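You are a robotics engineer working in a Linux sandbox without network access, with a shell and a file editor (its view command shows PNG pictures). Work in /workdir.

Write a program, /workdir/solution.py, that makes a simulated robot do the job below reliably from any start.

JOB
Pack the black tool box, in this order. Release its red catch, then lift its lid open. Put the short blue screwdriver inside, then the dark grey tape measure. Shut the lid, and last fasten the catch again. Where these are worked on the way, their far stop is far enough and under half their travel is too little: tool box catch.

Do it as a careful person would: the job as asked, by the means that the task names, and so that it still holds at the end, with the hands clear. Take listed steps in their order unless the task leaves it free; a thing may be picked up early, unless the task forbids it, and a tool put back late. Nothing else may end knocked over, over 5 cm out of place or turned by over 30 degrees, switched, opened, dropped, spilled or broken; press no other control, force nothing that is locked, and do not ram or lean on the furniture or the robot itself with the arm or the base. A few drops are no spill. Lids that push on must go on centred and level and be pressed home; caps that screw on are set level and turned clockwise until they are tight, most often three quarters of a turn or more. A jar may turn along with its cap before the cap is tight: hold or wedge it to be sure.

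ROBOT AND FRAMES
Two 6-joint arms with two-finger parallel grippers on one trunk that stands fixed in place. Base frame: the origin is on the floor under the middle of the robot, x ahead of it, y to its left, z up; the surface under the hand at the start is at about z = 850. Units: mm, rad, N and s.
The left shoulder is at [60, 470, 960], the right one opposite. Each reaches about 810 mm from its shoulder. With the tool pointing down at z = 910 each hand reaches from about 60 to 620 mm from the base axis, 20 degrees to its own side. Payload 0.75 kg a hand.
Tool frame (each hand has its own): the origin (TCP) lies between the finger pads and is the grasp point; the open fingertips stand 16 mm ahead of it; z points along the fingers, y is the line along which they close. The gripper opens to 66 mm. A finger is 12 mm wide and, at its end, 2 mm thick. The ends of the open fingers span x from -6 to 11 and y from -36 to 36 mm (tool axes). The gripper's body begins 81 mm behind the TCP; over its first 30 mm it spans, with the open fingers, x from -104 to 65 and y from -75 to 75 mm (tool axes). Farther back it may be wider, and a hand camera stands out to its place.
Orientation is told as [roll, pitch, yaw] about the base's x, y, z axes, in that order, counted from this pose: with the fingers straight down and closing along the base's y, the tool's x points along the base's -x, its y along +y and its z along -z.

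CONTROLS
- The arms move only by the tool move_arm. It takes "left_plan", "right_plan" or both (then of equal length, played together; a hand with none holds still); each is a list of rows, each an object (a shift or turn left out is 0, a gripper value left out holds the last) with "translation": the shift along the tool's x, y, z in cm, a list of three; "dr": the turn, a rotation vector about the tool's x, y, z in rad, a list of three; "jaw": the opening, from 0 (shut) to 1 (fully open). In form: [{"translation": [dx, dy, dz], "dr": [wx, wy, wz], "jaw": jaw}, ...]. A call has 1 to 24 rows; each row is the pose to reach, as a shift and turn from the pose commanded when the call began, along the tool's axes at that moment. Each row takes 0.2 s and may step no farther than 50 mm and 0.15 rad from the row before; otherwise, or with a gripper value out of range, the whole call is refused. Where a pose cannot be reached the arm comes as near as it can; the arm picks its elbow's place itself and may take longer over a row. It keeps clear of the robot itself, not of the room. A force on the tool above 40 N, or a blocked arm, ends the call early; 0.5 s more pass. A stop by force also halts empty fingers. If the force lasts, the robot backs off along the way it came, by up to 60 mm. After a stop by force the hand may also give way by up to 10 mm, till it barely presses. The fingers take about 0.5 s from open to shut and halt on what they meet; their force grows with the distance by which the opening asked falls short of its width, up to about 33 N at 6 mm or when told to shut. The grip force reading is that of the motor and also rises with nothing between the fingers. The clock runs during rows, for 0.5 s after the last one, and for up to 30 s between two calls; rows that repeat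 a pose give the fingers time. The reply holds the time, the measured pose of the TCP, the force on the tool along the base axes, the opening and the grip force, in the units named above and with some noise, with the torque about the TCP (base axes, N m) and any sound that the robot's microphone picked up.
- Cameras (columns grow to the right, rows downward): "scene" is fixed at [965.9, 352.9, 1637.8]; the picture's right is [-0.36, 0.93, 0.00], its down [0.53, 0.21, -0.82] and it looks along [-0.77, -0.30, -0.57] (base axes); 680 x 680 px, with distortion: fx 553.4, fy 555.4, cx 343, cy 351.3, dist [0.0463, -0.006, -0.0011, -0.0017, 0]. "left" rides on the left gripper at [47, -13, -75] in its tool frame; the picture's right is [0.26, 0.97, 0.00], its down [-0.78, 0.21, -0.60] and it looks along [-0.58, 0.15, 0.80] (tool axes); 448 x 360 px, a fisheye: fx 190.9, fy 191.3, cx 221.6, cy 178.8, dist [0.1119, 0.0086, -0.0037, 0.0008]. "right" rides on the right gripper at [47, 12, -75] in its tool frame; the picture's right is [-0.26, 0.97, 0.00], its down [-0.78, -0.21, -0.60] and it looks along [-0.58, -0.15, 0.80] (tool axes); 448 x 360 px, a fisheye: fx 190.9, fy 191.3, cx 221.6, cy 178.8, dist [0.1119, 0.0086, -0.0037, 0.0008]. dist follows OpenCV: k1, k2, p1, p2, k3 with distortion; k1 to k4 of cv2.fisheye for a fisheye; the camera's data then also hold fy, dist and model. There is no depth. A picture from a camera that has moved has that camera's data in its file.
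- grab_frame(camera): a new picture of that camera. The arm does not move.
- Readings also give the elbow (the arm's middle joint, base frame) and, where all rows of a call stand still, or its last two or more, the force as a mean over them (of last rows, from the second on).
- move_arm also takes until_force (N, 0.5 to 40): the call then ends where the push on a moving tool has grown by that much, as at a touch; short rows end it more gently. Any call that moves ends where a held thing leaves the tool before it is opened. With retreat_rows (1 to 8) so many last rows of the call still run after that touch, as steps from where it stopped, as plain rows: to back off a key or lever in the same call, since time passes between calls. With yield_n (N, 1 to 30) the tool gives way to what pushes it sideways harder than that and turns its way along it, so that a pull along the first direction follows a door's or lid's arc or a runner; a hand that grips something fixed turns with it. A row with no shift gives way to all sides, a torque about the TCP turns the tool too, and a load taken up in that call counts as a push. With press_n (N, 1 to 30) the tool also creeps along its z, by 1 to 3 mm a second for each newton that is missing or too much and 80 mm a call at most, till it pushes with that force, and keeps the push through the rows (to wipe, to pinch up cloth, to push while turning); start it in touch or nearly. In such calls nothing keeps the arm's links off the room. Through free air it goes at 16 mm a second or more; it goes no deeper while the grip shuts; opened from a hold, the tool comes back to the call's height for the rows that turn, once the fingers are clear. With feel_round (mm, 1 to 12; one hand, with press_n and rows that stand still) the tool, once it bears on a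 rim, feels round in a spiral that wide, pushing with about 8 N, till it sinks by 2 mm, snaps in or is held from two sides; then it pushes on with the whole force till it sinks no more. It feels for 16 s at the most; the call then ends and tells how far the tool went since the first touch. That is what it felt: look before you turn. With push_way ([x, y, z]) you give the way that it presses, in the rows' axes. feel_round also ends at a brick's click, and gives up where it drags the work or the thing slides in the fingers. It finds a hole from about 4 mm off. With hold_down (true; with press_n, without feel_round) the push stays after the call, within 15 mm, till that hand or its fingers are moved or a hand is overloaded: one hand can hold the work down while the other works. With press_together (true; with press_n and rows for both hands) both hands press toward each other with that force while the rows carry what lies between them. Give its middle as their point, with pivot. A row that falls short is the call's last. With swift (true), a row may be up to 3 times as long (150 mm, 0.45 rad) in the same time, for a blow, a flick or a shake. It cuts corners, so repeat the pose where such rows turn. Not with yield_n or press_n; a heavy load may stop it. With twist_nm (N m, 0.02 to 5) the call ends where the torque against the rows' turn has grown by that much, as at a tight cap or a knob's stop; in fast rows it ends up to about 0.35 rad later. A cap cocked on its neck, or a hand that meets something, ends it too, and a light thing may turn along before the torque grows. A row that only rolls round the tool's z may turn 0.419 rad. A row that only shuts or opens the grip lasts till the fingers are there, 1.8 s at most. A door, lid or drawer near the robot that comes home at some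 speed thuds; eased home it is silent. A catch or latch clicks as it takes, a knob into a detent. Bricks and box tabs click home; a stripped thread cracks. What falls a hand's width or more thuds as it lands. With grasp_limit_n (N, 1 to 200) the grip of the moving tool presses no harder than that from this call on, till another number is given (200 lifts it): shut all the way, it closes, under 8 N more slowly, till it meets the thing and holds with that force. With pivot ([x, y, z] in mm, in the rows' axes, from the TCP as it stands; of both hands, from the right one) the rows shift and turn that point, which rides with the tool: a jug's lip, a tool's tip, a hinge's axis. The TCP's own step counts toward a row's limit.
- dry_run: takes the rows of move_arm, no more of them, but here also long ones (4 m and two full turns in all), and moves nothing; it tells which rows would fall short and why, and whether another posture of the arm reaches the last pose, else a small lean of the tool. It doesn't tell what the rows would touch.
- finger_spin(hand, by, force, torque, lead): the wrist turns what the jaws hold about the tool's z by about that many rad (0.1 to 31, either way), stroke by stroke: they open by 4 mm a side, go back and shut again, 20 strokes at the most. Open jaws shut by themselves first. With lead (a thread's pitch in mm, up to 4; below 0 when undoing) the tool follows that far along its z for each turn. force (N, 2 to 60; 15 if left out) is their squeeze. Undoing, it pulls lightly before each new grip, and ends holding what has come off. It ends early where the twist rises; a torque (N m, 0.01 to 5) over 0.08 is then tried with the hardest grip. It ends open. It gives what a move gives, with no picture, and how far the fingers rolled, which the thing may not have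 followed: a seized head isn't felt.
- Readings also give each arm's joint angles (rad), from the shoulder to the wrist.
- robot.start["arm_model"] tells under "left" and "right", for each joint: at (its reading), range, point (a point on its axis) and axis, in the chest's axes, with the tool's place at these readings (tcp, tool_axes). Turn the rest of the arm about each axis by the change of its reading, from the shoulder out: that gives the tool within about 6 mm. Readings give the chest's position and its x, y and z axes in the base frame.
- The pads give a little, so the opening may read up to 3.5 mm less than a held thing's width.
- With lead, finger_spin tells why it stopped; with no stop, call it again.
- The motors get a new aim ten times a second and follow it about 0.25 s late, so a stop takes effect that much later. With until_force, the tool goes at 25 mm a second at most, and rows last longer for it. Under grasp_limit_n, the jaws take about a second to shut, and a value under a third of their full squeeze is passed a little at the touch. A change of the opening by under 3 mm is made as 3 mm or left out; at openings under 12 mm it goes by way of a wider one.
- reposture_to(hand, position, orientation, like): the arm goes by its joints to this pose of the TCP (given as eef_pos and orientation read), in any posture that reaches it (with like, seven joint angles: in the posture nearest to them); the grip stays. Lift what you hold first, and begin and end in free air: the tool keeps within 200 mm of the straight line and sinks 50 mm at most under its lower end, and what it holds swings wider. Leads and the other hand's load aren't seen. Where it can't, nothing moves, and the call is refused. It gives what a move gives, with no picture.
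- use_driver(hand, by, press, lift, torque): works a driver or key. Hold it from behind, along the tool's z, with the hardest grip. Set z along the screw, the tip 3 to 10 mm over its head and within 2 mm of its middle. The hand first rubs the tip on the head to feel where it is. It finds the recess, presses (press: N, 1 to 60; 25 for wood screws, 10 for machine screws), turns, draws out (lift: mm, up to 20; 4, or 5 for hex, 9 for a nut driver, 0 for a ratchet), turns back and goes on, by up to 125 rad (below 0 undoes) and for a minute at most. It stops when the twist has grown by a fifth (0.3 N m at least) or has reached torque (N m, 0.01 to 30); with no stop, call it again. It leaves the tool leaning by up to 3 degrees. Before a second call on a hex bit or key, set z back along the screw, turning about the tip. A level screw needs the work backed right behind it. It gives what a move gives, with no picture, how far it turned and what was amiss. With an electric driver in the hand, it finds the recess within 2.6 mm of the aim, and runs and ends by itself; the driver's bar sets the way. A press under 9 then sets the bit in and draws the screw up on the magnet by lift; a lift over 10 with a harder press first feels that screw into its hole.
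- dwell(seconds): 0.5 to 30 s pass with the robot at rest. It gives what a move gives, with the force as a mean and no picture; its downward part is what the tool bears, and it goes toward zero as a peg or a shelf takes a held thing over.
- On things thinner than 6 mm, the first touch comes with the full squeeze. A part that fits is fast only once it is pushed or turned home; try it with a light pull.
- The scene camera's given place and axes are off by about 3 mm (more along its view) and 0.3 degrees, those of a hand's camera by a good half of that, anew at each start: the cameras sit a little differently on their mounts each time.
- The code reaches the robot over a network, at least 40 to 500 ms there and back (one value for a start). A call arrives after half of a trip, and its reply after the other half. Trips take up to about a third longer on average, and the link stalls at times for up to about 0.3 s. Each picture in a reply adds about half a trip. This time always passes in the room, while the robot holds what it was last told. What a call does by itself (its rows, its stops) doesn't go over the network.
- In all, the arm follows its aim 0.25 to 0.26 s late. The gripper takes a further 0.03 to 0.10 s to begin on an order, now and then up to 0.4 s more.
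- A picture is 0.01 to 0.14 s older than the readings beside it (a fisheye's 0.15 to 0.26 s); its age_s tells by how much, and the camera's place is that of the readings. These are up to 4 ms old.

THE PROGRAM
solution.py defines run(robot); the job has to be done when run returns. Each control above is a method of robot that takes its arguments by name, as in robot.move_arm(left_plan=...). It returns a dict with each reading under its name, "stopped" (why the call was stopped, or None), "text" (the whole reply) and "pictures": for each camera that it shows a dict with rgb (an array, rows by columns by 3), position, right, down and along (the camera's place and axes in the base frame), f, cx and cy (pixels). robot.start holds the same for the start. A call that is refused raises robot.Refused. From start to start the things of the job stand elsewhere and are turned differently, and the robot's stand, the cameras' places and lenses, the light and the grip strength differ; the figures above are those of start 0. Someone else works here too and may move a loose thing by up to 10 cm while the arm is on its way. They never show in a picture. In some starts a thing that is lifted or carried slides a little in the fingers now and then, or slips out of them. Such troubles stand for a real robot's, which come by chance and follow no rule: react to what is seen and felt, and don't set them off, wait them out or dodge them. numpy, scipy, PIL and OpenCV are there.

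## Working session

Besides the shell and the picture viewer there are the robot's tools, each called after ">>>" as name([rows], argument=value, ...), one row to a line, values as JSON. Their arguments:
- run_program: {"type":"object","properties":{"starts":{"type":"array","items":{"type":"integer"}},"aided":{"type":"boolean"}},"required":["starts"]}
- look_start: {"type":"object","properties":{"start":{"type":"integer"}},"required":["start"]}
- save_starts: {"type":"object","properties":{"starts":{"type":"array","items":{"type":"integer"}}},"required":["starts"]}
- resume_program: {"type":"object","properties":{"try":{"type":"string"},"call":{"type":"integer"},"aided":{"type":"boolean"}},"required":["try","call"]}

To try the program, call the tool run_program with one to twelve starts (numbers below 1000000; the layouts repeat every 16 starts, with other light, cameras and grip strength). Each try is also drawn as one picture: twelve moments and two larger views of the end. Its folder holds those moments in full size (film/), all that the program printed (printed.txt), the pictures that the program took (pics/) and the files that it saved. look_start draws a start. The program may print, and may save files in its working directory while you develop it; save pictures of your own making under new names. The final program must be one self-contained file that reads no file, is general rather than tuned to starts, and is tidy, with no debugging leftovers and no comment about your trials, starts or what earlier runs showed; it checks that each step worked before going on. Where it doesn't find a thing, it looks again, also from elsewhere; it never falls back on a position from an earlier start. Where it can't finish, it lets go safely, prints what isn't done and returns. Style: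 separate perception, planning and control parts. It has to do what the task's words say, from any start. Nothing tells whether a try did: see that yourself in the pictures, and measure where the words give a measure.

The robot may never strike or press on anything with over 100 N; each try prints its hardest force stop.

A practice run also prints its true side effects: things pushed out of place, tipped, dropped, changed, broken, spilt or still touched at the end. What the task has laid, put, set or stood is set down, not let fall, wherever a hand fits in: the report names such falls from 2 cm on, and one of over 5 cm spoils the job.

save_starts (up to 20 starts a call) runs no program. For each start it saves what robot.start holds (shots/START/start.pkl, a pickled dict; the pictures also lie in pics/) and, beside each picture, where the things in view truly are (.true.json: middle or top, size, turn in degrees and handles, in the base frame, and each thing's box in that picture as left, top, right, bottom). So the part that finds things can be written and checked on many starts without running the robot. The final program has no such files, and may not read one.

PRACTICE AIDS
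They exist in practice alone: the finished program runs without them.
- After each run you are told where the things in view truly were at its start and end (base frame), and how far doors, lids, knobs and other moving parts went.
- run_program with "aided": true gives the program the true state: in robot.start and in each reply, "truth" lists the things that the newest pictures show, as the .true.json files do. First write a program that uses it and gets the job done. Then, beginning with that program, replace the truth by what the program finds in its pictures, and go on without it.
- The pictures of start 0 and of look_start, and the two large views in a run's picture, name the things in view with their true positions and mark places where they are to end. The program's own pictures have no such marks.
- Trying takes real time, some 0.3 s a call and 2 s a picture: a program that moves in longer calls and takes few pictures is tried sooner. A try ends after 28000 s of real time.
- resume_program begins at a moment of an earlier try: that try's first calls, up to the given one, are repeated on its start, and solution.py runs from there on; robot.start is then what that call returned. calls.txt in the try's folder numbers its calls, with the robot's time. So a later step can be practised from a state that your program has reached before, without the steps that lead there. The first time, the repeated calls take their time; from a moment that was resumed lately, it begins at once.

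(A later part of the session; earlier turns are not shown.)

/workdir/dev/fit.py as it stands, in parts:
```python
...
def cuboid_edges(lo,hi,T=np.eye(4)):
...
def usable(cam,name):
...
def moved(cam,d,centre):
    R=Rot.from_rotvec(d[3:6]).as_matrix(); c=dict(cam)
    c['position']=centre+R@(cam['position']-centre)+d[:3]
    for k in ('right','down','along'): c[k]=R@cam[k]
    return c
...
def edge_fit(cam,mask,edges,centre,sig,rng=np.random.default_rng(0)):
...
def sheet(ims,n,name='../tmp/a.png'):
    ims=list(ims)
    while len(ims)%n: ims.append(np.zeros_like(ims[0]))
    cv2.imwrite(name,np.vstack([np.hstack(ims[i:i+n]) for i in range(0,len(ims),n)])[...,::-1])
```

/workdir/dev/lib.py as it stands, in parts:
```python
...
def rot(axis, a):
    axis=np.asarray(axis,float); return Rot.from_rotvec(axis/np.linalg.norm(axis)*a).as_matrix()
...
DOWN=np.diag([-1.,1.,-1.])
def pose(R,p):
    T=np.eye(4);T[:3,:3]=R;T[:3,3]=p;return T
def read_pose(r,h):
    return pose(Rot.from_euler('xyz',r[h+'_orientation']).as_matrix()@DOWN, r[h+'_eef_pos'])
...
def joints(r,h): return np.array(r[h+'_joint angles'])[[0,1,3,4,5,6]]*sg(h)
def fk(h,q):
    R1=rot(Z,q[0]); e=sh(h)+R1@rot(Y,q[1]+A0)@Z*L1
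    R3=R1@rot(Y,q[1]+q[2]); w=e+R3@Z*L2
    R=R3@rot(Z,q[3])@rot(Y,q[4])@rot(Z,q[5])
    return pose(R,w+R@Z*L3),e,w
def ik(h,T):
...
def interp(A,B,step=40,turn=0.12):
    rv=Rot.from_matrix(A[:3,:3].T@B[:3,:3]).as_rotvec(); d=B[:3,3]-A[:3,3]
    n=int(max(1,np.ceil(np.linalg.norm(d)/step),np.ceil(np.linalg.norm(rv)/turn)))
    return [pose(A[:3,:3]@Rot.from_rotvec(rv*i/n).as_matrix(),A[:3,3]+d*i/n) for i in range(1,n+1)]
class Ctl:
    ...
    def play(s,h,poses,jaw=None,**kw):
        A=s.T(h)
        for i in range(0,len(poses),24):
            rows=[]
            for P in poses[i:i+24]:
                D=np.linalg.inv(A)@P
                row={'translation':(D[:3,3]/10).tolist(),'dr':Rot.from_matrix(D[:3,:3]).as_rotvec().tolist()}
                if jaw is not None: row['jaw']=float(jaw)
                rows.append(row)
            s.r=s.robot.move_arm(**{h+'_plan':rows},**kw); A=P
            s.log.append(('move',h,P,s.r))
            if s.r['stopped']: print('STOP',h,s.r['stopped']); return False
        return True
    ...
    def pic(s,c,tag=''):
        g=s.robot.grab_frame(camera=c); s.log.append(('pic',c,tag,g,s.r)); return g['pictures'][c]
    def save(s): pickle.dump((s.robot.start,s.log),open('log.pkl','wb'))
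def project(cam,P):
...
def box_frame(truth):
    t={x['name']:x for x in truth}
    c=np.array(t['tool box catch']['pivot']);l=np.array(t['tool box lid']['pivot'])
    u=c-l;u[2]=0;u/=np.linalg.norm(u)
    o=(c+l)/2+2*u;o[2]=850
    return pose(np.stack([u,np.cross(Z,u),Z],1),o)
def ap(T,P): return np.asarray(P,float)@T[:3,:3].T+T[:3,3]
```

View /workdir/tmp/a.png

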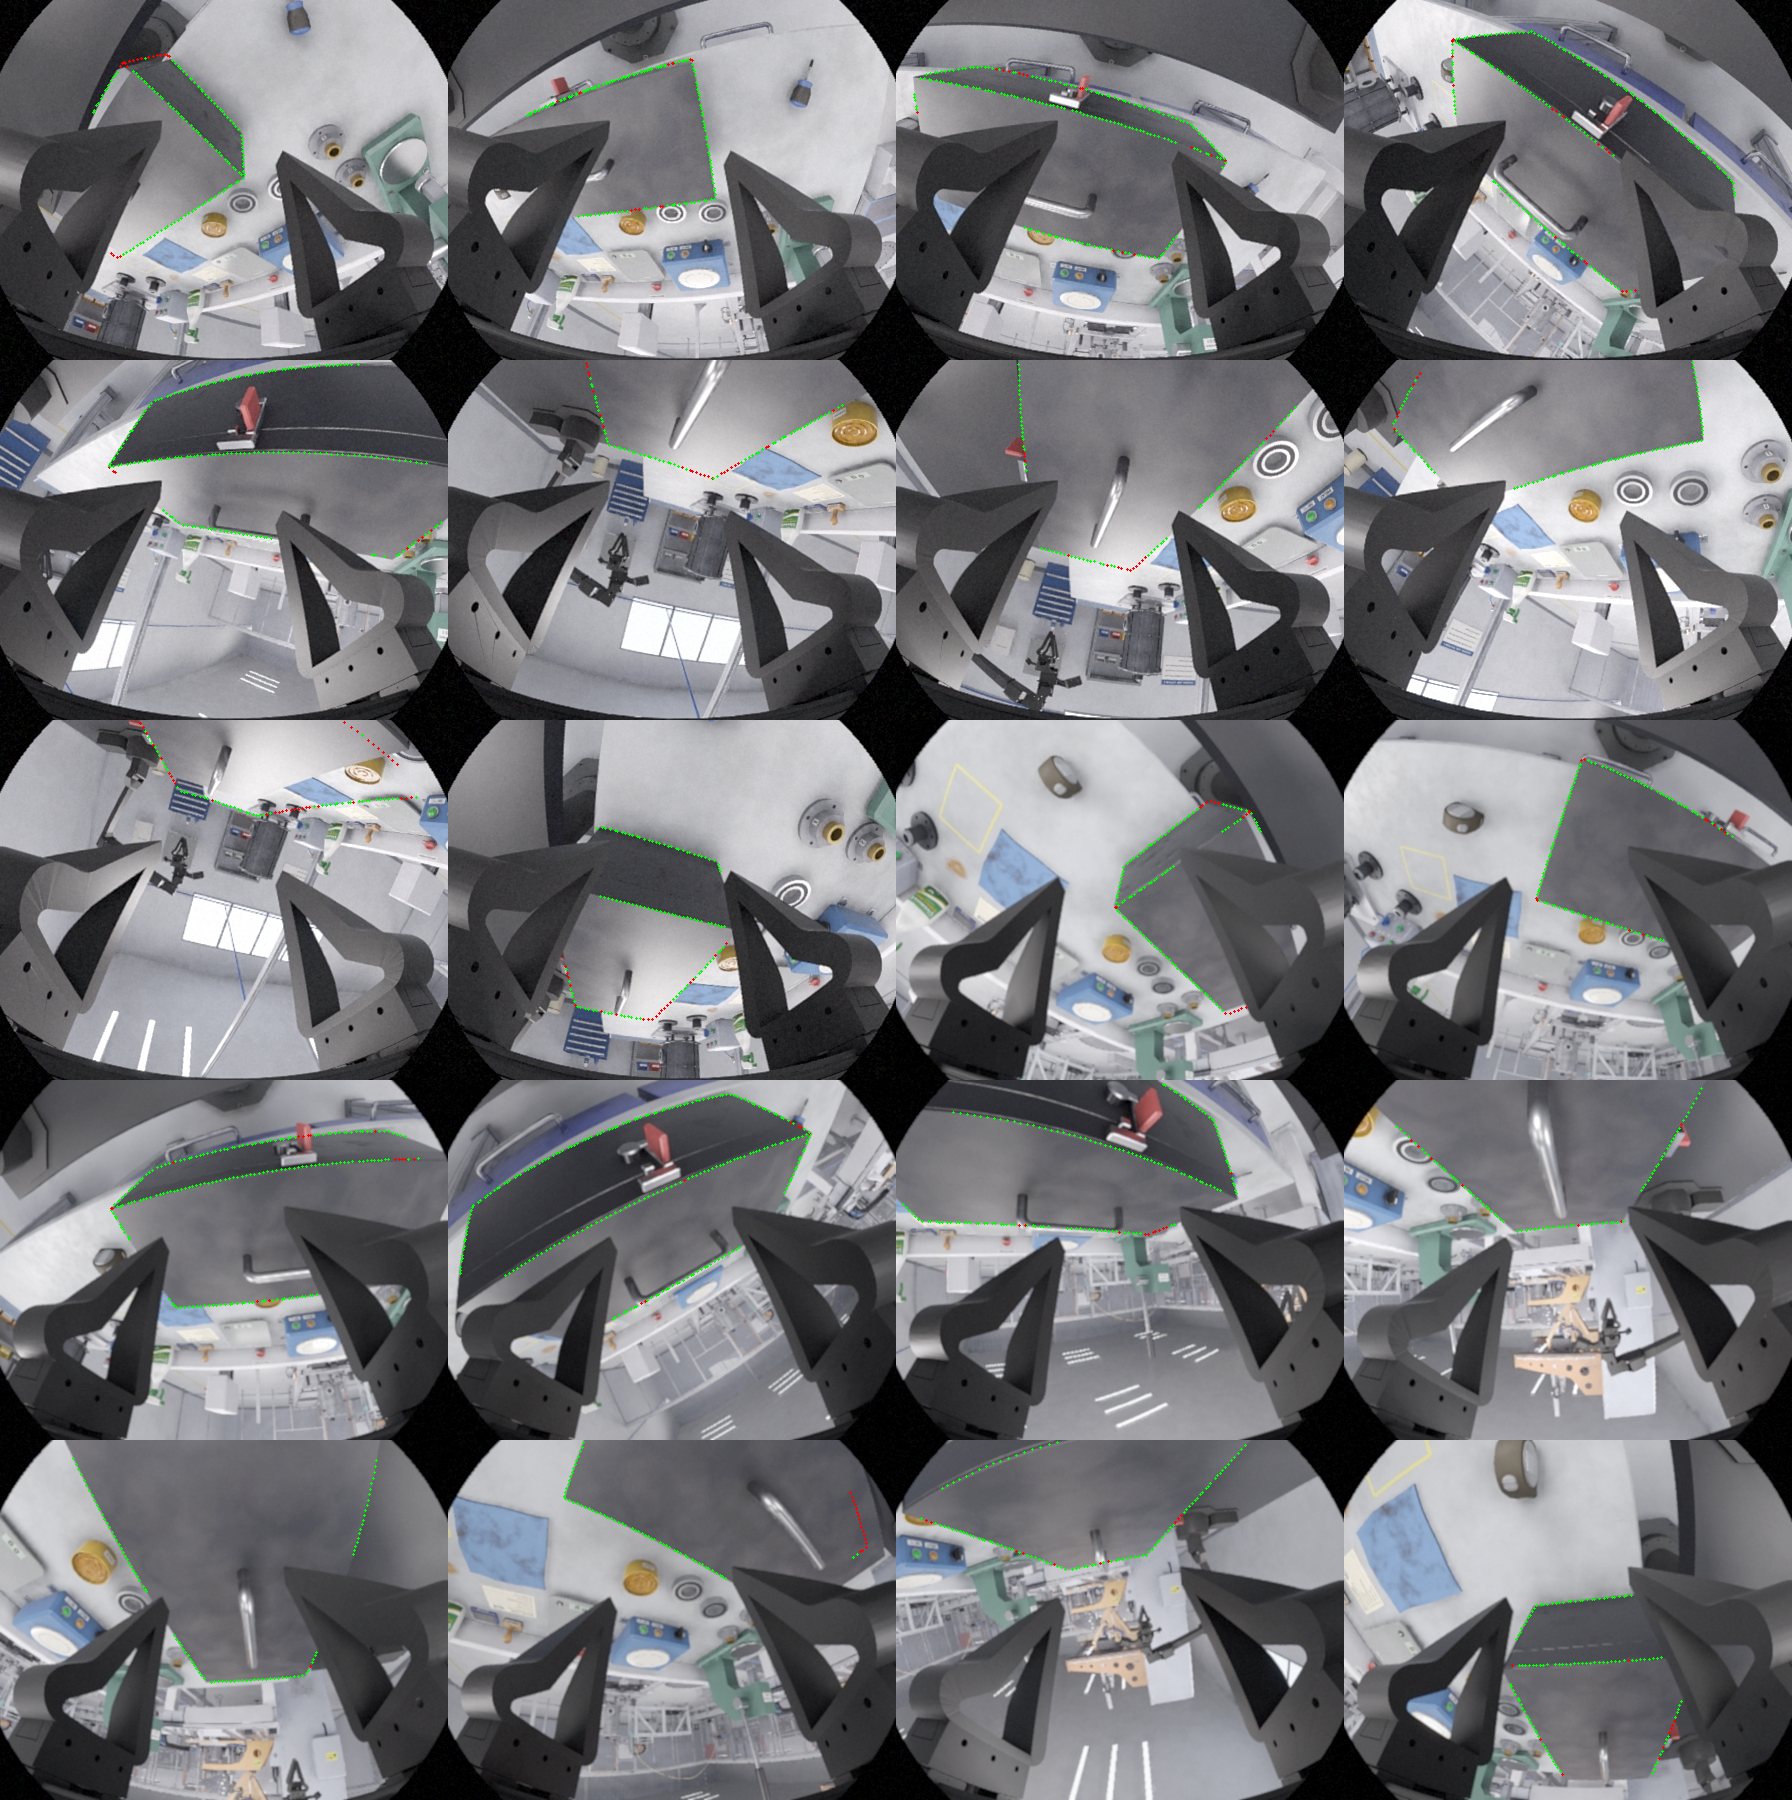

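```bash
cd /workdir/dev; cat > t.py <<'EOF'
from fit import *
def jac(h,q):
    T=fk(h,q)[0];J=[]
    for i in range(6):
        T2=fk(h,q+np.eye(6)[i]*1e-5)[0]
        J.append(np.r_[T2[:3,3]-T[:3,3],Rot.from_matrix(T2[:3,:3]@T[:3,:3].T).as_rotvec()]/1e-5)
    return np.array(J).T
sig=np.array([15,15,15,.07,.07,.07])
np.set_printoptions(suppress=True,linewidth=200)
data={}
for top in (144,146,148,150,152):
  data[top]={};tot=0;n=0
  for run in ('003_start3','003_start12','003_start22'):
    st,log=pickle.load(open(f'../runs/{run}/log.pkl','rb'))
    B=box_frame(st['truth'])
    E=cuboid_edges([-100,-200,0],[100,200,top],B)
    for h in ('left','right'):
      L=[]
      for e in log:
        if e[0]=='pic' and e[1]==h:
            cam=e[3]['pictures'][e[1]]; T=read_pose(e[4],e[1])
            d,c,C,hit,P=edge_fit(cam,usable(cam,e[1]),E,T[:3,3],sig)
            I=np.linalg.inv(C)-np.diag(1/sig**2)
            L.append((joints(e[4],h),T,d,C,(hit>.15).mean()))
      data[top][run,h]=L
pickle.dump(data,open('../tmp/errs.pkl','wb'))
EOF
python3 t.py; cat > t2.py <<'EOF'
from fit import *
np.set_printoptions(suppress=True,linewidth=200)
def jac(h,q):
    T=fk(h,q)[0];J=[]
    for i in range(6):
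        T2=fk(h,q+np.eye(6)[i]*1e-5)[0]
        J.append(np.r_[T2[:3,3]-T[:3,3],Rot.from_matrix(T2[:3,:3]@T[:3,:3].T).as_rotvec()]/1e-5)
    return np.array(J).T
data=pickle.load(open('../tmp/errs.pkl','rb'))
for top in data:
  tot=0
  for (run,h),L in data[top].items():
    A=[];b=[];M=[]
    for q,T,d,C,f in L:
        J=jac(h,q); R=T[:3,:3]
        F=np.c_[J,np.r_[R,np.zeros((3,3))],np.r_[np.eye(3),np.zeros((3,3))]]
        Wt=np.linalg.cholesky(np.linalg.inv(C+np.diag([1,1,1,.004,.004,.004])**2)).T
        if f>.7: A.append(Wt@F);b.append(Wt@d)
        M.append((F,d,C))
    pr=np.diag(1/np.r_[[.1]*6,[2]*3,[1.5]*3])
    w=np.ones(len(A))
    for it in range(6):
        x=np.linalg.lstsq(np.vstack([a*k for a,k in zip(A,w)]+[pr]),np.r_[np.concatenate([a*k for a,k in zip(b,w)]),np.zeros(12)],rcond=None)[0]
        r=np.array([np.sum((a@x-c)**2) for a,c in zip(A,b)]); w=1/np.sqrt(1+r/12)
    tot+=np.log(1+r/12).sum()
    if top==148:
        print(run,h,np.round(np.degrees(x[:6]),1),np.round(x[6:],1),np.round(r))
        if run=='003_start3':
          for F,d,C in M: e=d-F@x; print('     ',np.round(e[:3],1),np.round(np.degrees(e[3:]),1),np.round(np.sqrt(np.diag(C))[:3],1))
  print(top,tot)
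EOF
python3 t2.py
```

```text
144 31.446457669176976
146 26.876941697407236
003_start3 left [ 1.1 -0.8  0.5 -4.2 -0.9 -2. ] [ 0.4  0.8 -0.4 -1.1  2.1  0.1] [ 3. 58.  2.  2. 12.  2.  0.  2.]
      [ 1.8  1.9 -0.2] [-0.3  0.5 -0. ] [2.5 0.8 0.9]
      [ 8.5 -0.3 -0.2] [-0.   1.6  0.1] [0.7 1.5 1.2]
      [ 0.2  1.2 -0.1] [ 0.1  0.3 -0.2] [0.4 2.1 0.6]
      [-0.6  1.4  1.2] [-0.1 -0.1 -0.2] [0.4 2.5 0.5]
      [-2.6 -5.1  2.9] [ 0.3 -0.4  0.5] [0.6 2.4 0.4]
      [  7.   11.9 -19.7] [ 9.4 -4.8  7.6] [4.  8.4 1.4]
      [-2.6 -4.1 -0.9] [ 0.2 -0.7  0.4] [3.1 6.5 0.5]
      [-0.7  0.2 -0.1] [ 0.  -0.2  0. ] [4.1 2.7 3.5]
      [-19.2  13.4 -23.4] [-0.2 -0.1 -1.6] [3.1 1.3 0.8]
      [ 1.9 -0.7 -1.2] [-0.2  0.3 -0.2] [3.3 0.8 0.7]
003_start3 right [ 2.3  1.4 -0.9 -7.5  1.8 -2.7] [ 1.3 -1.9 -0.8  0.7  3.5  0.4] [ 49.   2.   7.   5.   7.   2.   2. 145.   3.  28.]
      [ 6.2  3.9 -6.7] [-0.1  1.  -0.3] [3.  1.  0.9]
      [ 0.8 -0.5  2. ] [0.3 0.5 0.3] [7.1 1.5 7.2]
      [-0.1  2.4  2.4] [-0.2  0.3 -0.5] [0.3 1.9 0.6]
      [-0.2  1.9 -0.2] [-0.6 -0.3 -0.3] [0.3 1.9 0.3]
      [ 0.9 -2.4 -2.8] [-0.1 -0.2  0.3] [0.4 2.8 0.7]
      [-0.9  1.2 -0.4] [ 0.1 -0.6 -0.3] [1.8 4.  0.4]
      [-0.5  1.4  1.3] [-0.1 -0.2 -0.2] [1.6 3.8 0.3]
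      [-0.4  2.1 20.6] [1.4 3.3 0.5] [9.2 6.3 7.5]
      [-0.2  1.1 -1.2] [ 0.2 -0.   0. ] [2.  0.4 0.3]
      [-7.   2.   3.2] [-1.  -2.2 -0.7] [2.2 0.6 0.7]
003_start12 left [-1.6  0.3  0.   4.  -1.4 -1.9] [ 0.6  0.7 -0.8 -0.7 -0.5  0.2] [ 2. 56.  1.  3.  1.  2.  0. 15.  1.]
003_start12 right [-1.1 -0.8  0.6  3.7 -1.6  0.1] [ 2.2  1.2 -2.4 -1.4 -1.7  0.8] [ 1. 22.  1. 22. 10.  1.  1.  2.  1.  7.]
003_start22 left [-1.3 -0.9  0.9  1.9 -3.2  2.2] [ 1.  -1.2  2.2 -2.   0.4 -0.8] [4. 6. 1. 8. 7. 2. 3.]
003_start22 right [ 0.   1.1 -1.6 -0.6  2.2 -0. ] [-0.8  1.4 -3.5  1.9  0.6  1.1] [ 4.  6.  2. 14. 15.  4.  4.  1.  5. 13.]
148 23.96399223719626
150 24.722797267624035
152 26.68732854148508
```

```bash
cd /workdir/dev; cat > t.py <<'EOF'
from fit import *
np.set_printoptions(suppress=True,linewidth=200)
for run in ('003_start3','003_start12'):
    st,log=pickle.load(open(f'../runs/{run}/log.pkl','rb'))
    for h in ('left',):
        cmd=read_pose(st,h); r=st; q0=joints(st,h)
        for e in log:
            if e[0]=='move' and e[1]==h:
                cmd=cmd@np.linalg.inv(read_pose(r,h))@e[2]
                q=joints(e[3],h); qc=min(ik(h,cmd),key=lambda a:np.abs(a-q).sum())
                print(np.round(np.degrees(q-q0)),np.round(np.degrees(qc-q),2),np.round(cmd[:3,3]-read_pose(e[3],h)[:3,3],1),e[3][h+'_ft_force']); q0=q
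            if e[0]=='move': r=e[3]
EOF
python3 t.py
```

```text
[-0.  0. -2.  0.  2. -0.] [ 0.11  0.35 -0.58 -0.11  0.27 -0.11] [ 1.6 -0.1  1. ] [-7.4, 1.5, -10.4]
[-32.  27. -24.   0.  -3.  31.] [ 0.01  0.42 -0.63 -0.45 -0.01  0.47] [ 1.5 -3.2  0.3] [-12.4, 8.4, -8.4]
[-16.   1.  -3.   0.   2. -44.] [ 0.35 -0.15 -0.09 -0.64 -0.22  0.12] [ 0.4 -0.4  0.6] [-5.1, 8.1, -6.9]
[-15.  12.  -9.  -0.  -3. -46.] [-0.24  0.26 -1.06 -0.56  0.11 -0.39] [-2.  -3.8  2.8] [-8.8, 17.5, -9.9]
[ -8. -20.  41.  10. -55. -17.] [-0.01 -1.94  0.47 -0.53 -0.7   0.24] [-2.2  2.3 14.2] [6.6, -14.9, 5.0]
[-5. -3.  5. 17. -3. 30.] [ 0.32 -1.69 -0.04 -0.61 -0.43  0.4 ] [-0.6  2.5 13.6] [4.0, -13.8, 3.6]
[ 36.  14. -18. -73.  12. 114.] [ 0.32  0.28 -0.79 -0.85  0.29  0.36] [ 2.2 -1.5  4.5] [-11.8, 8.3, -7.0]
[ -3.   5. -15.  30.  24. -17.] [ 0.22  0.33 -0.96 -0.59  0.42 -0.03] [ 1.1 -1.5  2.4] [-12.1, 12.5, -9.9]
[  4.   5. -15.   5.   3. -44.] [ 0.3   0.09 -0.25 -0.25 -0.11 -0.1 ] [1.9 0.7 0.8] [-16.0, 11.5, -13.0]
[ 26. -21.  56. -62. -13.  96.] [ 0.39 -0.99  0.11 -0.69  0.24  0.41] [-1.1  1.7  8.3] [15.2, -3.8, 1.7]
[-16.   1. -19.  72.  13. -38.] [ 0.01  0.44 -0.25 -0.06 -0.39  0.06] [ 2.4 -1.6 -1.7] [-10.2, 7.7, -5.3]
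[ 29. -19.   0.   0.  21. -64.] [ 0.55 -0.84 -0.26 -0.07  0.2   0.03] [-3.3  2.   5. ] [4.4, -1.1, -2.7]
[ 0. -1.  7. -0. -5.  0.] [ 0.11 -1.14  0.68  0.11 -0.36  0.11] [-4.1  0.7  1.1] [11.4, -1.7, 11.5]
[-50.  30. -28.   1.  -2.   6.] [ 0.39  0.67 -1.91 -0.59  0.43  0.58] [ 3.1 -2.6  4.6] [-12.0, 15.3, -11.4]
[-11.  18. -32.  -1.  14. -41.] [ 0.38 -0.81  0.64 -0.77 -0.66 -0.36] [-0.1  0.9  3.2] [-11.4, 22.3, -18.6]
[-18.  -5.  34.  19. -58. -58.] [-0.13 -2.66  0.25 -0.24 -0.33 -0.48] [-2.8  3.8 24.9] [6.5, -26.0, 6.5]
[-4. -1.  2. 14.  1. 34.] [ 0.1  -2.48 -0.15 -0.49 -0.16  0.58] [-0.7  4.8 24.5] [4.0, -24.0, 5.9]
[ 31.  -1.   1. -65. -13. 101.] [ 0.2  -2.54  0.49 -0.97 -0.49  0.43] [-3.2  4.9 24.5] [11.6, -15.6, 4.9]
[ -2.   5. -21.  23.  36. -14.] [ 0.25 -0.41  0.24 -0.93 -0.27  0.15] [-0.8 -0.4  2.9] [-15.5, 22.9, -15.4]
[  3.   8. -18.   7.   8. -42.] [ 0.53 -0.7   0.55 -0.56 -0.45 -0.47] [1.6 2.4 4.9] [-17.3, 21.1, -15.9]
[ 17. -40.  86. -75. -49. 108.] [ 0.33 -1.53  0.49 -1.29 -0.11  0.62] [-1.8  3.1 11.7] [12.5, -9.8, 2.2]
[-12.  10. -28.  78.  41. -56.] [-0.09 -0.03 -0.57 -0.25  0.23 -0.18] [-0.1 -2.1  2.5] [-9.8, 11.7, -8.6]
[ 46. -23.   3.  -0.  21. -38.] [ 0.25 -0.97  0.47 -0.09  0.35 -0.43] [-4.9  0.8  1.5] [10.9, -1.1, 8.6]
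```

```bash
cd /workdir/dev; cat > t.py <<'EOF'
from fit import *
sig=np.array([15,15,15,.07,.07,.07])
st,log=pickle.load(open(f'../runs/003_start3/log.pkl','rb'))
B=box_frame(st['truth']);E=cuboid_edges([-100,-200,0],[100,200,148],B)
pics=[e for e in log if e[0]=='pic' and e[1]!='scene']
ims=[]
def line(im,c,P,x0,y0,s,col):
    p=(project(c,ap(B,P))-[x0,y0]+.5)*s-.5
    cv2.polylines(im,[np.round(p).astype(np.int32)],False,col,1)
for i,ctr,s in ((3,(120,-10,115),6),(4,(120,-10,115),6),(13,(120,-10,115),6),(14,(120,-10,115),6),(2,(120,-10,115),8),(12,(120,-10,115),8),(3,(0,0,170),3),(13,(0,0,170),3),(6,(0,0,170),3)):
    e=pics[i];cam=e[3]['pictures'][e[1]]; T=read_pose(e[4],e[1])
    d,c,C,hit,P=edge_fit(cam,usable(cam,e[1]),E,T[:3,3],sig)
    p=project(c,ap(B,ctr));w=480//s;x0,y0=max(0,int(p[0]-w/2)),max(0,int(p[1]-w/2))
    im=cv2.resize((255*(cam['rgb']/255.)**0.7).astype(np.uint8)[y0:y0+w,x0:x0+w],None,fx=s,fy=s,interpolation=cv2.INTER_CUBIC)
    for a,b,_,_ in cuboid_edges([112,-19.5,105],[136,-12.5,133]): line(im,c,[a,b],x0,y0,s,(0,255,0))
    line(im,c,[[100,v,148] for v in range(-100,100,10)],x0,y0,s,(0,255,255))
    line(im,c,[[100,v,120] for v in range(-100,100,10)],x0,y0,s,(0,255,255))
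    line(im,c,[[100,0,89],[112,0,89]],x0,y0,s,(255,255,0))
    line(im,c,[[0,-60,148],[0,-60,184]]+[[0,v,184] for v in range(-50,61,10)]+[[0,60,148]],x0,y0,s,(255,255,0))
    ims.append(im)
sheet(ims,3)
EOF
python3 t.py
```

```text
(no output)
```

View /workdir/tmp/a.png

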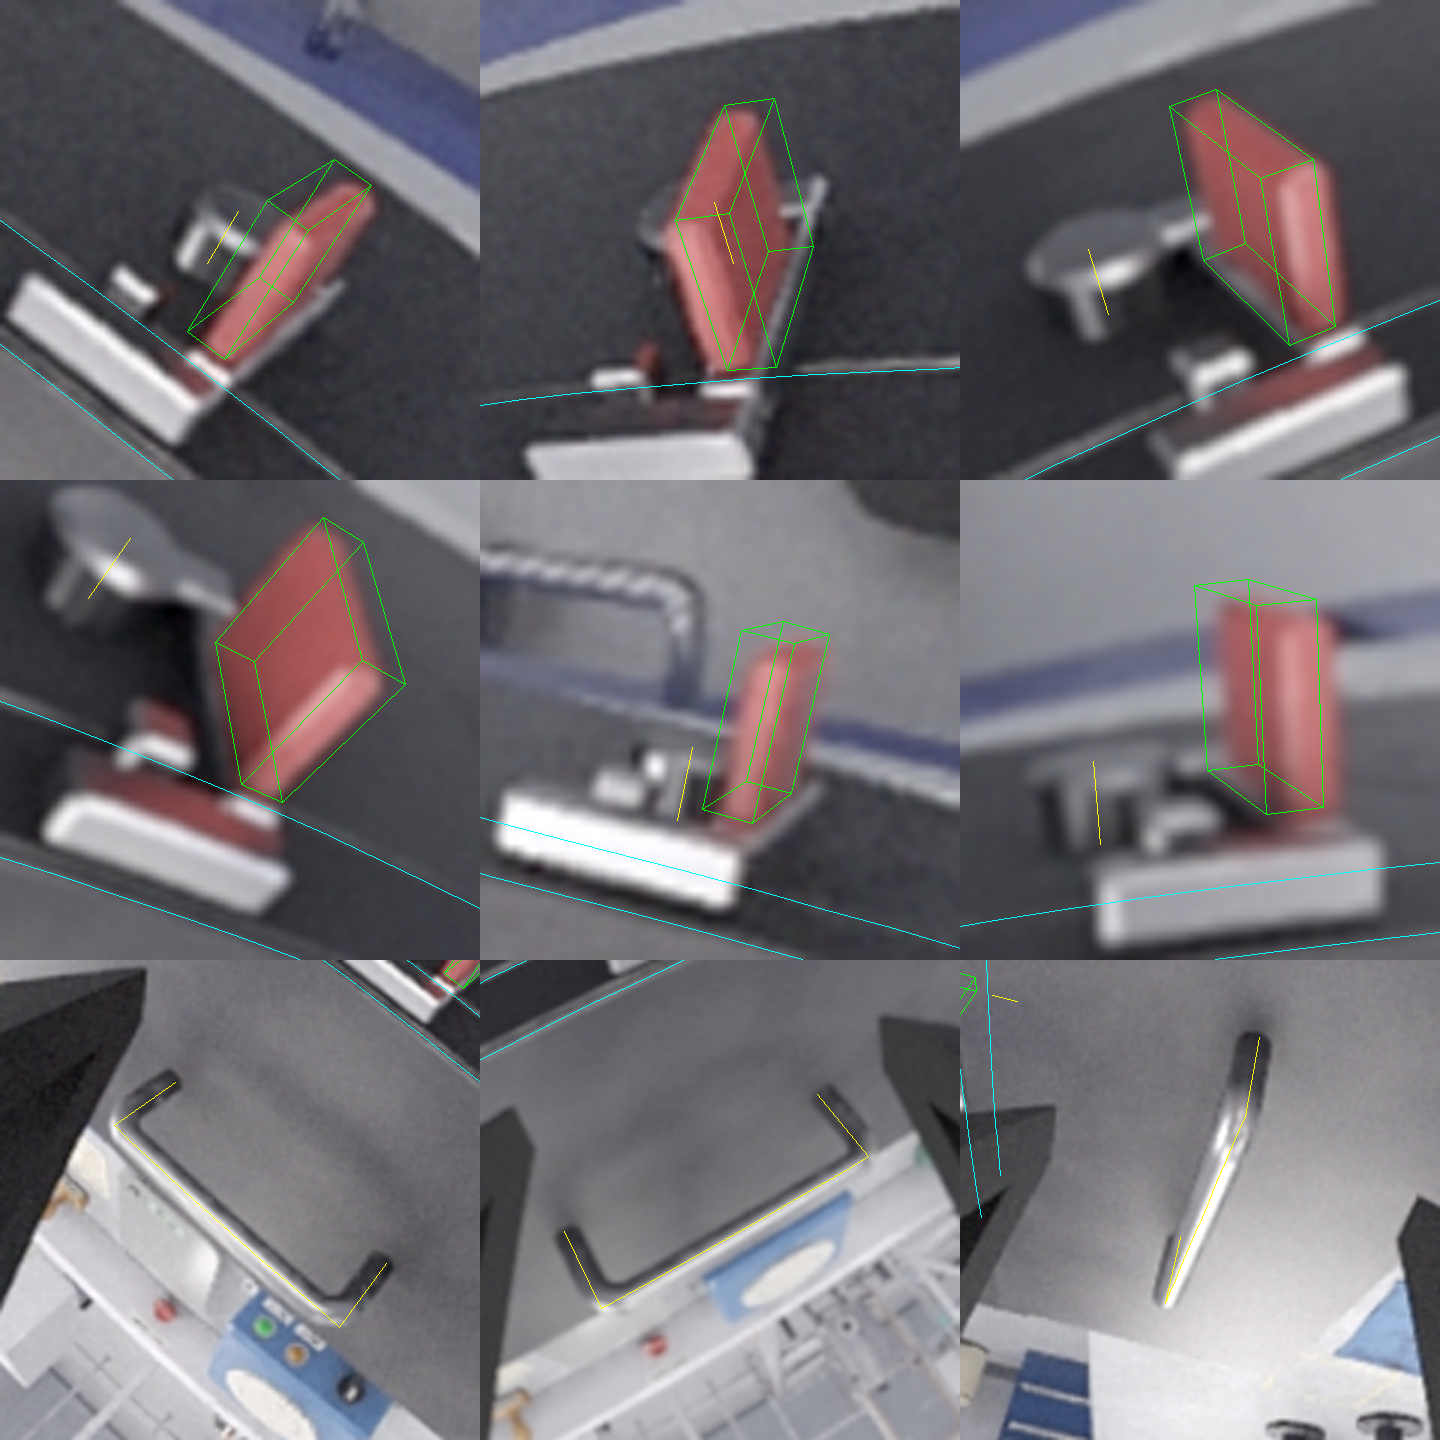

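```bash
cd /workdir/dev; cat > rig.py <<'EOF'
from fit import *
np.set_printoptions(suppress=True,linewidth=200)
def jac(h,q):
    T=fk(h,q)[0];J=[]
    for i in range(6):
        T2=fk(h,q+np.eye(6)[i]*1e-5)[0]
        J.append(np.r_[T2[:3,3]-T[:3,3],Rot.from_matrix(T2[:3,:3]@T[:3,:3].T).as_rotvec()]/1e-5)
    return np.array(J).T
def about(axis,p,a):
    R=rot(axis,a); p=np.array(p,float); return pose(R,p-R@p)
rad=np.radians
def lidT(a): return about(-Y,[-104,0,119],rad(a))
def catT(a): return about(X,[100,0,89],rad(a))
class Rig:
    def __init__(s,robot,B=None):
        s.robot=robot; s.r=robot.start; s.log=[]; s.B=box_frame(s.r['truth']) if B is None else B
        s.off={h:np.zeros(6) for h in ('left','right')}; s.C={h:np.diag(rad([2,1.5,1.5,5,3,3])**2) for h in s.off}
        s.cmd={h:read_pose(s.r,h) for h in s.off}; s.out=open('notes.txt','w')
    def say(s,*a): print(*a,file=s.out,flush=True)
    def q(s,h): return joints(s.r,h)
    def true(s,h): return fk(h,s.q(h)+s.off[h])[0]
    def tr(s,n):
        for x in s.r['truth']:
            if x['name']==n: return x
    def state(s,h,tag=''):
        T=np.linalg.inv(s.B)@s.true(h); g=lambda n:(s.tr(n) or {}).get('now')
        s.say(tag,h,'tcp',np.round(T[:3,3],1),'lag',np.round(s.cmd[h][:3,3]-read_pose(s.r,h)[:3,3]),'F',np.round(np.array(s.r[h+'_ft_force'])@s.B[:3,:3]),'gap',s.r[h+'_finger_gap'],'catch',g('tool box catch'),'lid',g('tool box lid'),'box',(s.tr('tool box') or {}).get('centre'),s.r['stopped'],[l for l in s.r['text'].split('\n') if 'sound' in l or 'heard' in l])
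    def solve(s,h,T,q0):
        L=ik(h,T)
        if not L: raise RuntimeError('no ik %s'%np.round(T[:3,3]))
        return min(L,key=lambda q:np.abs(q-q0).sum())
    def send(s,h,qs,jaw=None,step=40,turn=.12,hold=1,**kw):
        q0=s.solve(h,s.cmd[h],s.q(h)); P=[]
        for q1 in qs:
            n=1
            while True:
                W=[fk(h,q0+(q1-q0)*i/n)[0] for i in range(n+1)]
                if all(len(interp(a,b,step,turn))==1 for a,b in zip(W,W[1:])): break
                n+=1
            P+=W[1:];q0=q1
        return s.rows(h,P+[P[-1]]*hold,jaw,**kw)
    def rows(s,h,P,jaw=None,**kw):
        for i in range(0,len(P),24):
            rows=[]
            for W in P[i:i+24]:
                D=np.linalg.inv(s.cmd[h])@W
                row={'translation':(D[:3,3]/10).tolist(),'dr':Rot.from_matrix(D[:3,:3]).as_rotvec().tolist()}
                if jaw is not None: row['jaw']=float(jaw)/66
                rows.append(row)
            s.r=s.robot.move_arm(**{h+'_plan':rows},**kw); s.cmd[h]=W
            s.log.append(('move',h,W,s.r))
            if s.r['stopped']: s.say('STOP',s.r['stopped']); s.cmd[h]=read_pose(s.r,h); return False
        return True
    def go(s,h,*Ts,line=False,**kw):
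        q=s.q(h)+s.off[h]; qs=[]
        if line:
            A=fk(h,s.solve(h,s.cmd[h],s.q(h))+s.off[h])[0]; L=[]
            for T in Ts: L+=interp(A,T,kw.get('step',40)*.9,kw.get('turn',.12)*.9); A=T
            Ts=L
        for T in Ts: q=s.solve(h,T,q); qs.append(q-s.off[h])
        return s.send(h,qs,**kw)
    def jaw(s,h,j,n=3,**kw): return s.rows(h,[s.cmd[h]]*n,j,**kw)
    def pic(s,c,tag=''):
        g=s.robot.grab_frame(camera=c); s.log.append(('pic',c,tag,g,s.r,dict(s.off))); s.r=dict(s.r,truth=g.get('truth')); return g['pictures'][c]
    def cal(s,h):
        cam=s.pic(h,'cal'); q=s.q(h); T=fk(h,q)[0]; T2=s.true(h)
        d0=np.r_[T2[:3,3]-T[:3,3],Rot.from_matrix(T2[:3,:3]@T[:3,:3].T).as_rotvec()]
        cam=moved(cam,d0,T[:3,3]); J=jac(h,q)
        S=J@s.C[h]@J.T+np.diag([2,2,2,.006,.006,.006])**2
        sig=np.sqrt(np.diag(S))*1.3
        d,c,C,hit,P=edge_fit(cam,usable(cam,h),cuboid_edges([-100,-200,0],[100,200,148],s.B),T2[:3,3],sig)
        K=s.C[h]@J.T@np.linalg.inv(S+C); s.off[h]=s.off[h]+K@d; s.C[h]=s.C[h]-K@J@s.C[h]
        s.say('cal',h,np.round(d[:3],1),np.round(np.degrees(d[3:]),1),round((hit>.15).mean(),2),np.round(np.degrees(s.off[h]),1))
    def calibrate(s,h):
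        F=s.B.copy(); k=1 if h=='left' else -1
        if F[0,0]>0: pass
        else: F[:3,:2]*=-1
        for (x,y,z,rx,ry,rz) in [(0,280,220,0,0,-90),(-90,120,260,-10,0,0),(-130,30,230,-30,-20,0)]:
            T=F@pose(rot(X,rad(rx*k))@rot(Y,rad(ry))@rot(Z,rad(rz*k))@DOWN,[x,k*y,z])
            if ik(h,T): s.go(h,T); s.cal(h)
    def home(s,h): s.go(h,pose(DOWN,[300,470 if h=='left' else -470,1160]))
    def save(s): pickle.dump((s.robot.start,s.log),open('log.pkl','wb'))
def aim(z,x):
    z=np.array(z,float);z/=np.linalg.norm(z);x=np.array(x,float);x-=z*(x@z);x/=np.linalg.norm(x);return np.stack([x,np.cross(z,x),z],1)
EOF
cat > mk.sh <<'EOF'
#!/bin/bash
cat lib.py fit.py rig.py $1 | grep -v -E '^from (lib|fit|rig) import' > ../solution.py
EOF
cat > e2.py <<'EOF'
from rig import *
def run(robot):
    g=Rig(robot)
    try: job(g)
    finally: g.save()
def job(g):
    B=g.B; near=B[0,0]<0; h='left' if near else 'right'; o='right' if near else 'left'
    g.home(o); g.home(h); g.calibrate(h)
    beta=rad(35 if near else 22)
    R0=aim([-np.sin(beta),0,-np.cos(beta)],X if near else -X)
    def cp(a,back=0):
        R=rot(X,rad(15+a*40/70))@R0
        return B@pose(R,ap(catT(a),[127,-16,122])-R[:,2]*(back+5))
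    g.go(h,cp(0,60)@pose(np.eye(3),[0,0,-40]),jaw=26); g.go(h,cp(0,40),line=True); g.pic(h); g.state(h,'pre')
    g.go(h,cp(0),line=True,step=12); g.pic(h); g.state(h,'in')
    for a in (20,40,60,75,90):
        g.go(h,cp(a),line=True,step=6); g.state(h,'open %d'%a)
    g.pic(h); g.pic('scene')
    for a in (60,40,20,0,-10,-20,0,30,60,90,70):
        g.go(h,cp(a),line=True,step=6); g.state(h,'move %d'%a)
    g.go(h,cp(70,60),line=True,step=15); g.state(h,'out'); g.pic(h); g.pic('scene')
    P=g.true(h); P[2,3]=1090; g.go(h,P,line=True,jaw=50)
    al=rad(45)
    R=aim([0,np.sin(al),-np.cos(al)],-Y)
    def hp(a,back=0): return B@lidT(a)@pose(R,np.array([0,-25,184])-R[:,2]*back)
    g.go(h,hp(0,70)); g.pic(h); g.go(h,hp(0),line=True,step=15); g.state(h,'at handle'); g.pic(h)
    g.jaw(h,0); g.state(h,'shut')
    for a in (5,10,20,30):
        g.go(h,hp(a),line=True,step=8); g.state(h,'lid %d'%a)
    g.pic('scene'); g.pic(h)
    g.jaw(h,40); g.state(h,'let go'); g.r=g.robot.dwell(seconds=2); g.state(h,'wait'); g.say(g.r['text']); g.pic('scene')
EOF
./mk.sh e2.py
```

```text
(no output)
```

>>> run_program(starts=[3], aided=true)

```text
start 3: the program ran to its end; ended at 83 s after 51 calls; force stops 0; side effects: none; picture: runs/004_start3/film.png
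truly, at the start (base frame, mm): tool box catch middle [258.0, 22.0, 961.0], turned to 0.0 degrees (shut 0.0, open 70.0); tool box lid middle [368.0, 6.0, 996.0], turned to -0.0 degrees (shut 0.0, open 105.0); stubby screwdriver middle [368.0, 417.0, 866.0], turned 153.0 degrees; tool box middle [372.0, 6.0, 912.0], turned -4.0 degrees; tape measure middle [406.0, -397.0, 883.0], turned 77.0 degrees; bronze bush of cover one middle [620.0, 322.0, 884.0], slid to 0.0 (shut 0.0, open 14.0)
truly, at the end (base frame, mm): tool box catch middle [258.0, 22.0, 961.0], turned to 0.2 degrees (shut 0.0, open 70.0); tool box lid middle [368.0, 6.0, 996.0], turned to -0.0 degrees (shut 0.0, open 105.0); stubby screwdriver middle [368.0, 417.0, 866.0], turned 153.0 degrees; tool box middle [372.0, 6.0, 912.0], turned -4.0 degrees; tape measure middle [406.0, -397.0, 883.0], turned 77.0 degrees; ball bearing middle [620.0, 72.0, 859.0], turned -90.0 degrees; grease tin middle [630.0, -48.0, 869.0], turned -90.0 degrees; ball bearing middle [650.0, 182.0, 859.0], turned -90.0 degrees; right bench drawer middle [428.0, -118.0, 715.0], slid to 0.0 (shut 0.0, open 380.0); bronze bush of cover one middle [620.0, 322.0, 884.0], slid to 0.0 (shut 0.0, open 14.0)
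truly, parts that move: tool box catch turns from 0 (shut) to 70 (open) degrees: 0 at the start, 0 to 0.2 on the way, 0.2 at the end; tool box lid turns from 0 (shut) to 105 (open) degrees: -0 at the start, -0 to -0 on the way, -0 at the end; bronze bush of cover one slides from 0 (shut) to 14 (open) mm: 0 at the start, 0 to 0 on the way, 0 at the end; left bench drawer slides from 0 (shut) to 380 (open) mm: 0 at the start, 0 to 0 on the way, 0 at the end; bronze bush of cover two slides from 0 (shut) to 14 (open) mm: 0 at the start, 0 to 0 on the way, 0 at the end; press ram slides from 0 (shut) to 42 (open) mm: -0 at the start, -0 to -0 on the way, -0 at the end; right bench drawer slides from 0 (shut) to 380 (open) mm: 0 at the start, 0 to 0 on the way, 0 at the end
```

```bash
cd /workdir; head -34 runs/004*/notes.txt
```

```text
cal left [ 20.4 -35.8 -23.3] [ 0.5 -0.1  3.6] 0.69 [-3.7  4.9 -1.6  0.7 -4.2 -7.6]
cal left [-2.8  0.7  4.7] [ 0.2  3.3 -1.6] 0.6 [-3.   6.3 -3.6 -0.8 -1.7 -6.3]
cal left [13.5  0.3 12.7] [ 0.1 -0.1  1.5] 0.81 [-2.2  6.7 -5.2 -0.9 -0.6 -5.9]
pre left tcp [155.1 -29.2 156.9] lag [ 2. -4.  1.] F [1. 1. 6.] gap 26.0 catch 0.0 lid -0.0 box [372.0, 6.0, 912.0] None []
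in left tcp [132.  -19.7 126.4] lag [ 2. -3. -1.] F [ 3. -3.  4.] gap 26.0 catch 0.0 lid -0.0 box [372.0, 6.0, 912.0] None []
open 20 left tcp [131.  -27.1 104. ] lag [ 1.  1. 13.] F [-4. 14. -2.] gap 26.0 catch 0.0 lid -0.0 box [372.0, 6.0, 912.0] None []
open 40 left tcp [130.4 -36.   94.9] lag [ 1.  0. 11.] F [-3. 13. -2.] gap 26.0 catch 0.0 lid -0.0 box [372.0, 6.0, 912.0] None []
open 60 left tcp [130.3 -38.9  87.3] lag [0. 0. 7.] F [-2. 13. -5.] gap 26.0 catch 0.0 lid -0.0 box [372.0, 6.0, 912.0] None []
open 75 left tcp [130.4 -38.2  88. ] lag [-1. -0. -3.] F [-3. 14. -2.] gap 26.0 catch 0.0 lid -0.0 box [372.0, 6.0, 912.0] None []
open 90 left tcp [130.6 -38.5  87.5] lag [ -4.  -5. -13.] F [-2. 13. -3.] gap 26.0 catch 0.0 lid -0.0 box [372.0, 6.0, 912.0] None []
move 60 left tcp [131.3 -39.5 108.2] lag [ -4.  -4. -15.] F [-1. -4. -6.] gap 26.0 catch 0.0 lid -0.0 box [372.0, 6.0, 912.0] None []
move 40 left tcp [129.  -33.2 126.1] lag [ -2.   1. -21.] F [  2. -12.  -3.] gap 26.0 catch 0.0 lid -0.0 box [372.0, 6.0, 912.0] None []
move 20 left tcp [128.7 -22.  131.9] lag [ -2.   6. -18.] F [  2. -14.  -3.] gap 26.0 catch 0.0 lid -0.0 box [372.0, 6.0, 912.0] None []
move 0 left tcp [128.2  -8.4 134.6] lag [ -3.  10. -14.] F [  3. -15.  -4.] gap 26.0 catch 0.0 lid -0.0 box [372.0, 6.0, 912.0] None []
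move -10 left tcp [127.5  -1.9 133.1] lag [ -3.  11. -10.] F [  3. -16.  -3.] gap 26.0 catch 0.0 lid -0.0 box [372.0, 6.0, 912.0] None []
move -20 left tcp [126.9   1.6 132.1] lag [-3.  8. -9.] F [  4. -20.  -3.] gap 25.5 catch -0.0 lid -0.0 box [372.0, 6.0, 912.0] None []
move 0 left tcp [128.4  -5.6 120.4] lag [-3. 14. -1.] F [-3. 18.  1.] gap 26.0 catch 0.2 lid -0.0 box [372.0, 6.0, 912.0] None []
move 30 left tcp [129.8 -25.2 118.4] lag [ -2.   7. -10.] F [-3. 15.  0.] gap 26.0 catch 0.2 lid -0.0 box [372.0, 6.0, 912.0] None []
move 60 left tcp [130.1 -36.1 107.5] lag [ -2.   1. -14.] F [-3. 14. -1.] gap 26.0 catch 0.2 lid -0.0 box [372.0, 6.0, 912.0] None []
move 90 left tcp [130.2 -38.6  92.2] lag [ -5.  -5. -18.] F [-2. 10. -1.] gap 26.0 catch 0.2 lid -0.0 box [372.0, 6.0, 912.0] None []
move 70 left tcp [130.7 -40.8  97.2] lag [ -4.  -4. -11.] F [-2. -1. -8.] gap 26.0 catch 0.2 lid -0.0 box [372.0, 6.0, 912.0] None []
out left tcp [167.7 -67.3 140.9] lag [ -2.   8. -27.] F [-5. 13. -2.] gap 26.0 catch 0.2 lid -0.0 box [372.0, 6.0, 912.0] None []
at handle left tcp [  3.    3.4 195.5] lag [ -2.  26. -18.] F [-1.  1.  7.] gap 50.0 catch 0.2 lid -0.0 box [372.0, 6.0, 912.0] None []
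shut left tcp [  3.9   3.8 193.6] lag [ -1.  27. -16.] F [-2.  2.  6.] gap 0.0 catch 0.2 lid -0.0 box [372.0, 6.0, 912.0] None []
lid 5 left tcp [ -1.1   5.8 198.8] lag [ -0.  29. -12.] F [ 16. -14.  -8.] gap 0.0 catch 0.2 lid -0.0 box [372.0, 6.0, 912.0] None []
lid 10 left tcp [ -6.9   8.9 205.8] lag [ -0.  32. -12.] F [ 12. -10.  -5.] gap 0.0 catch 0.2 lid -0.0 box [372.0, 6.0, 912.0] None []
lid 20 left tcp [-18.2  12.8 214.8] lag [ 1. 39. -8.] F [-2.  3.  5.] gap 0.0 catch 0.2 lid -0.0 box [372.0, 6.0, 912.0] None []
lid 30 left tcp [-18.9  10.7 213.2] lag [21. 34.  9.] F [ 3. -1.  1.] gap 0.0 catch 0.2 lid -0.0 box [372.0, 6.0, 912.0] None []
let go left tcp [-18.9  10.5 213.4] lag [21. 34.  8.] F [ 4. -3.  1.] gap 40.0 catch 0.2 lid -0.0 box [372.0, 6.0, 912.0] None []
wait left tcp [-18.9  10.5 213.4] lag [21. 34.  9.] F [ 4. -2.  0.] gap 40.0 catch 0.2 lid -0.0 box [372.0, 6.0, 912.0] None []
clock: 82.7
left_eef_pos: [392.6, 22.3, 1100.5]
left_orientation: [-0.249, -0.457, -1.466]
left_ft_force: [-3.6, 2.5, 0.1]
```

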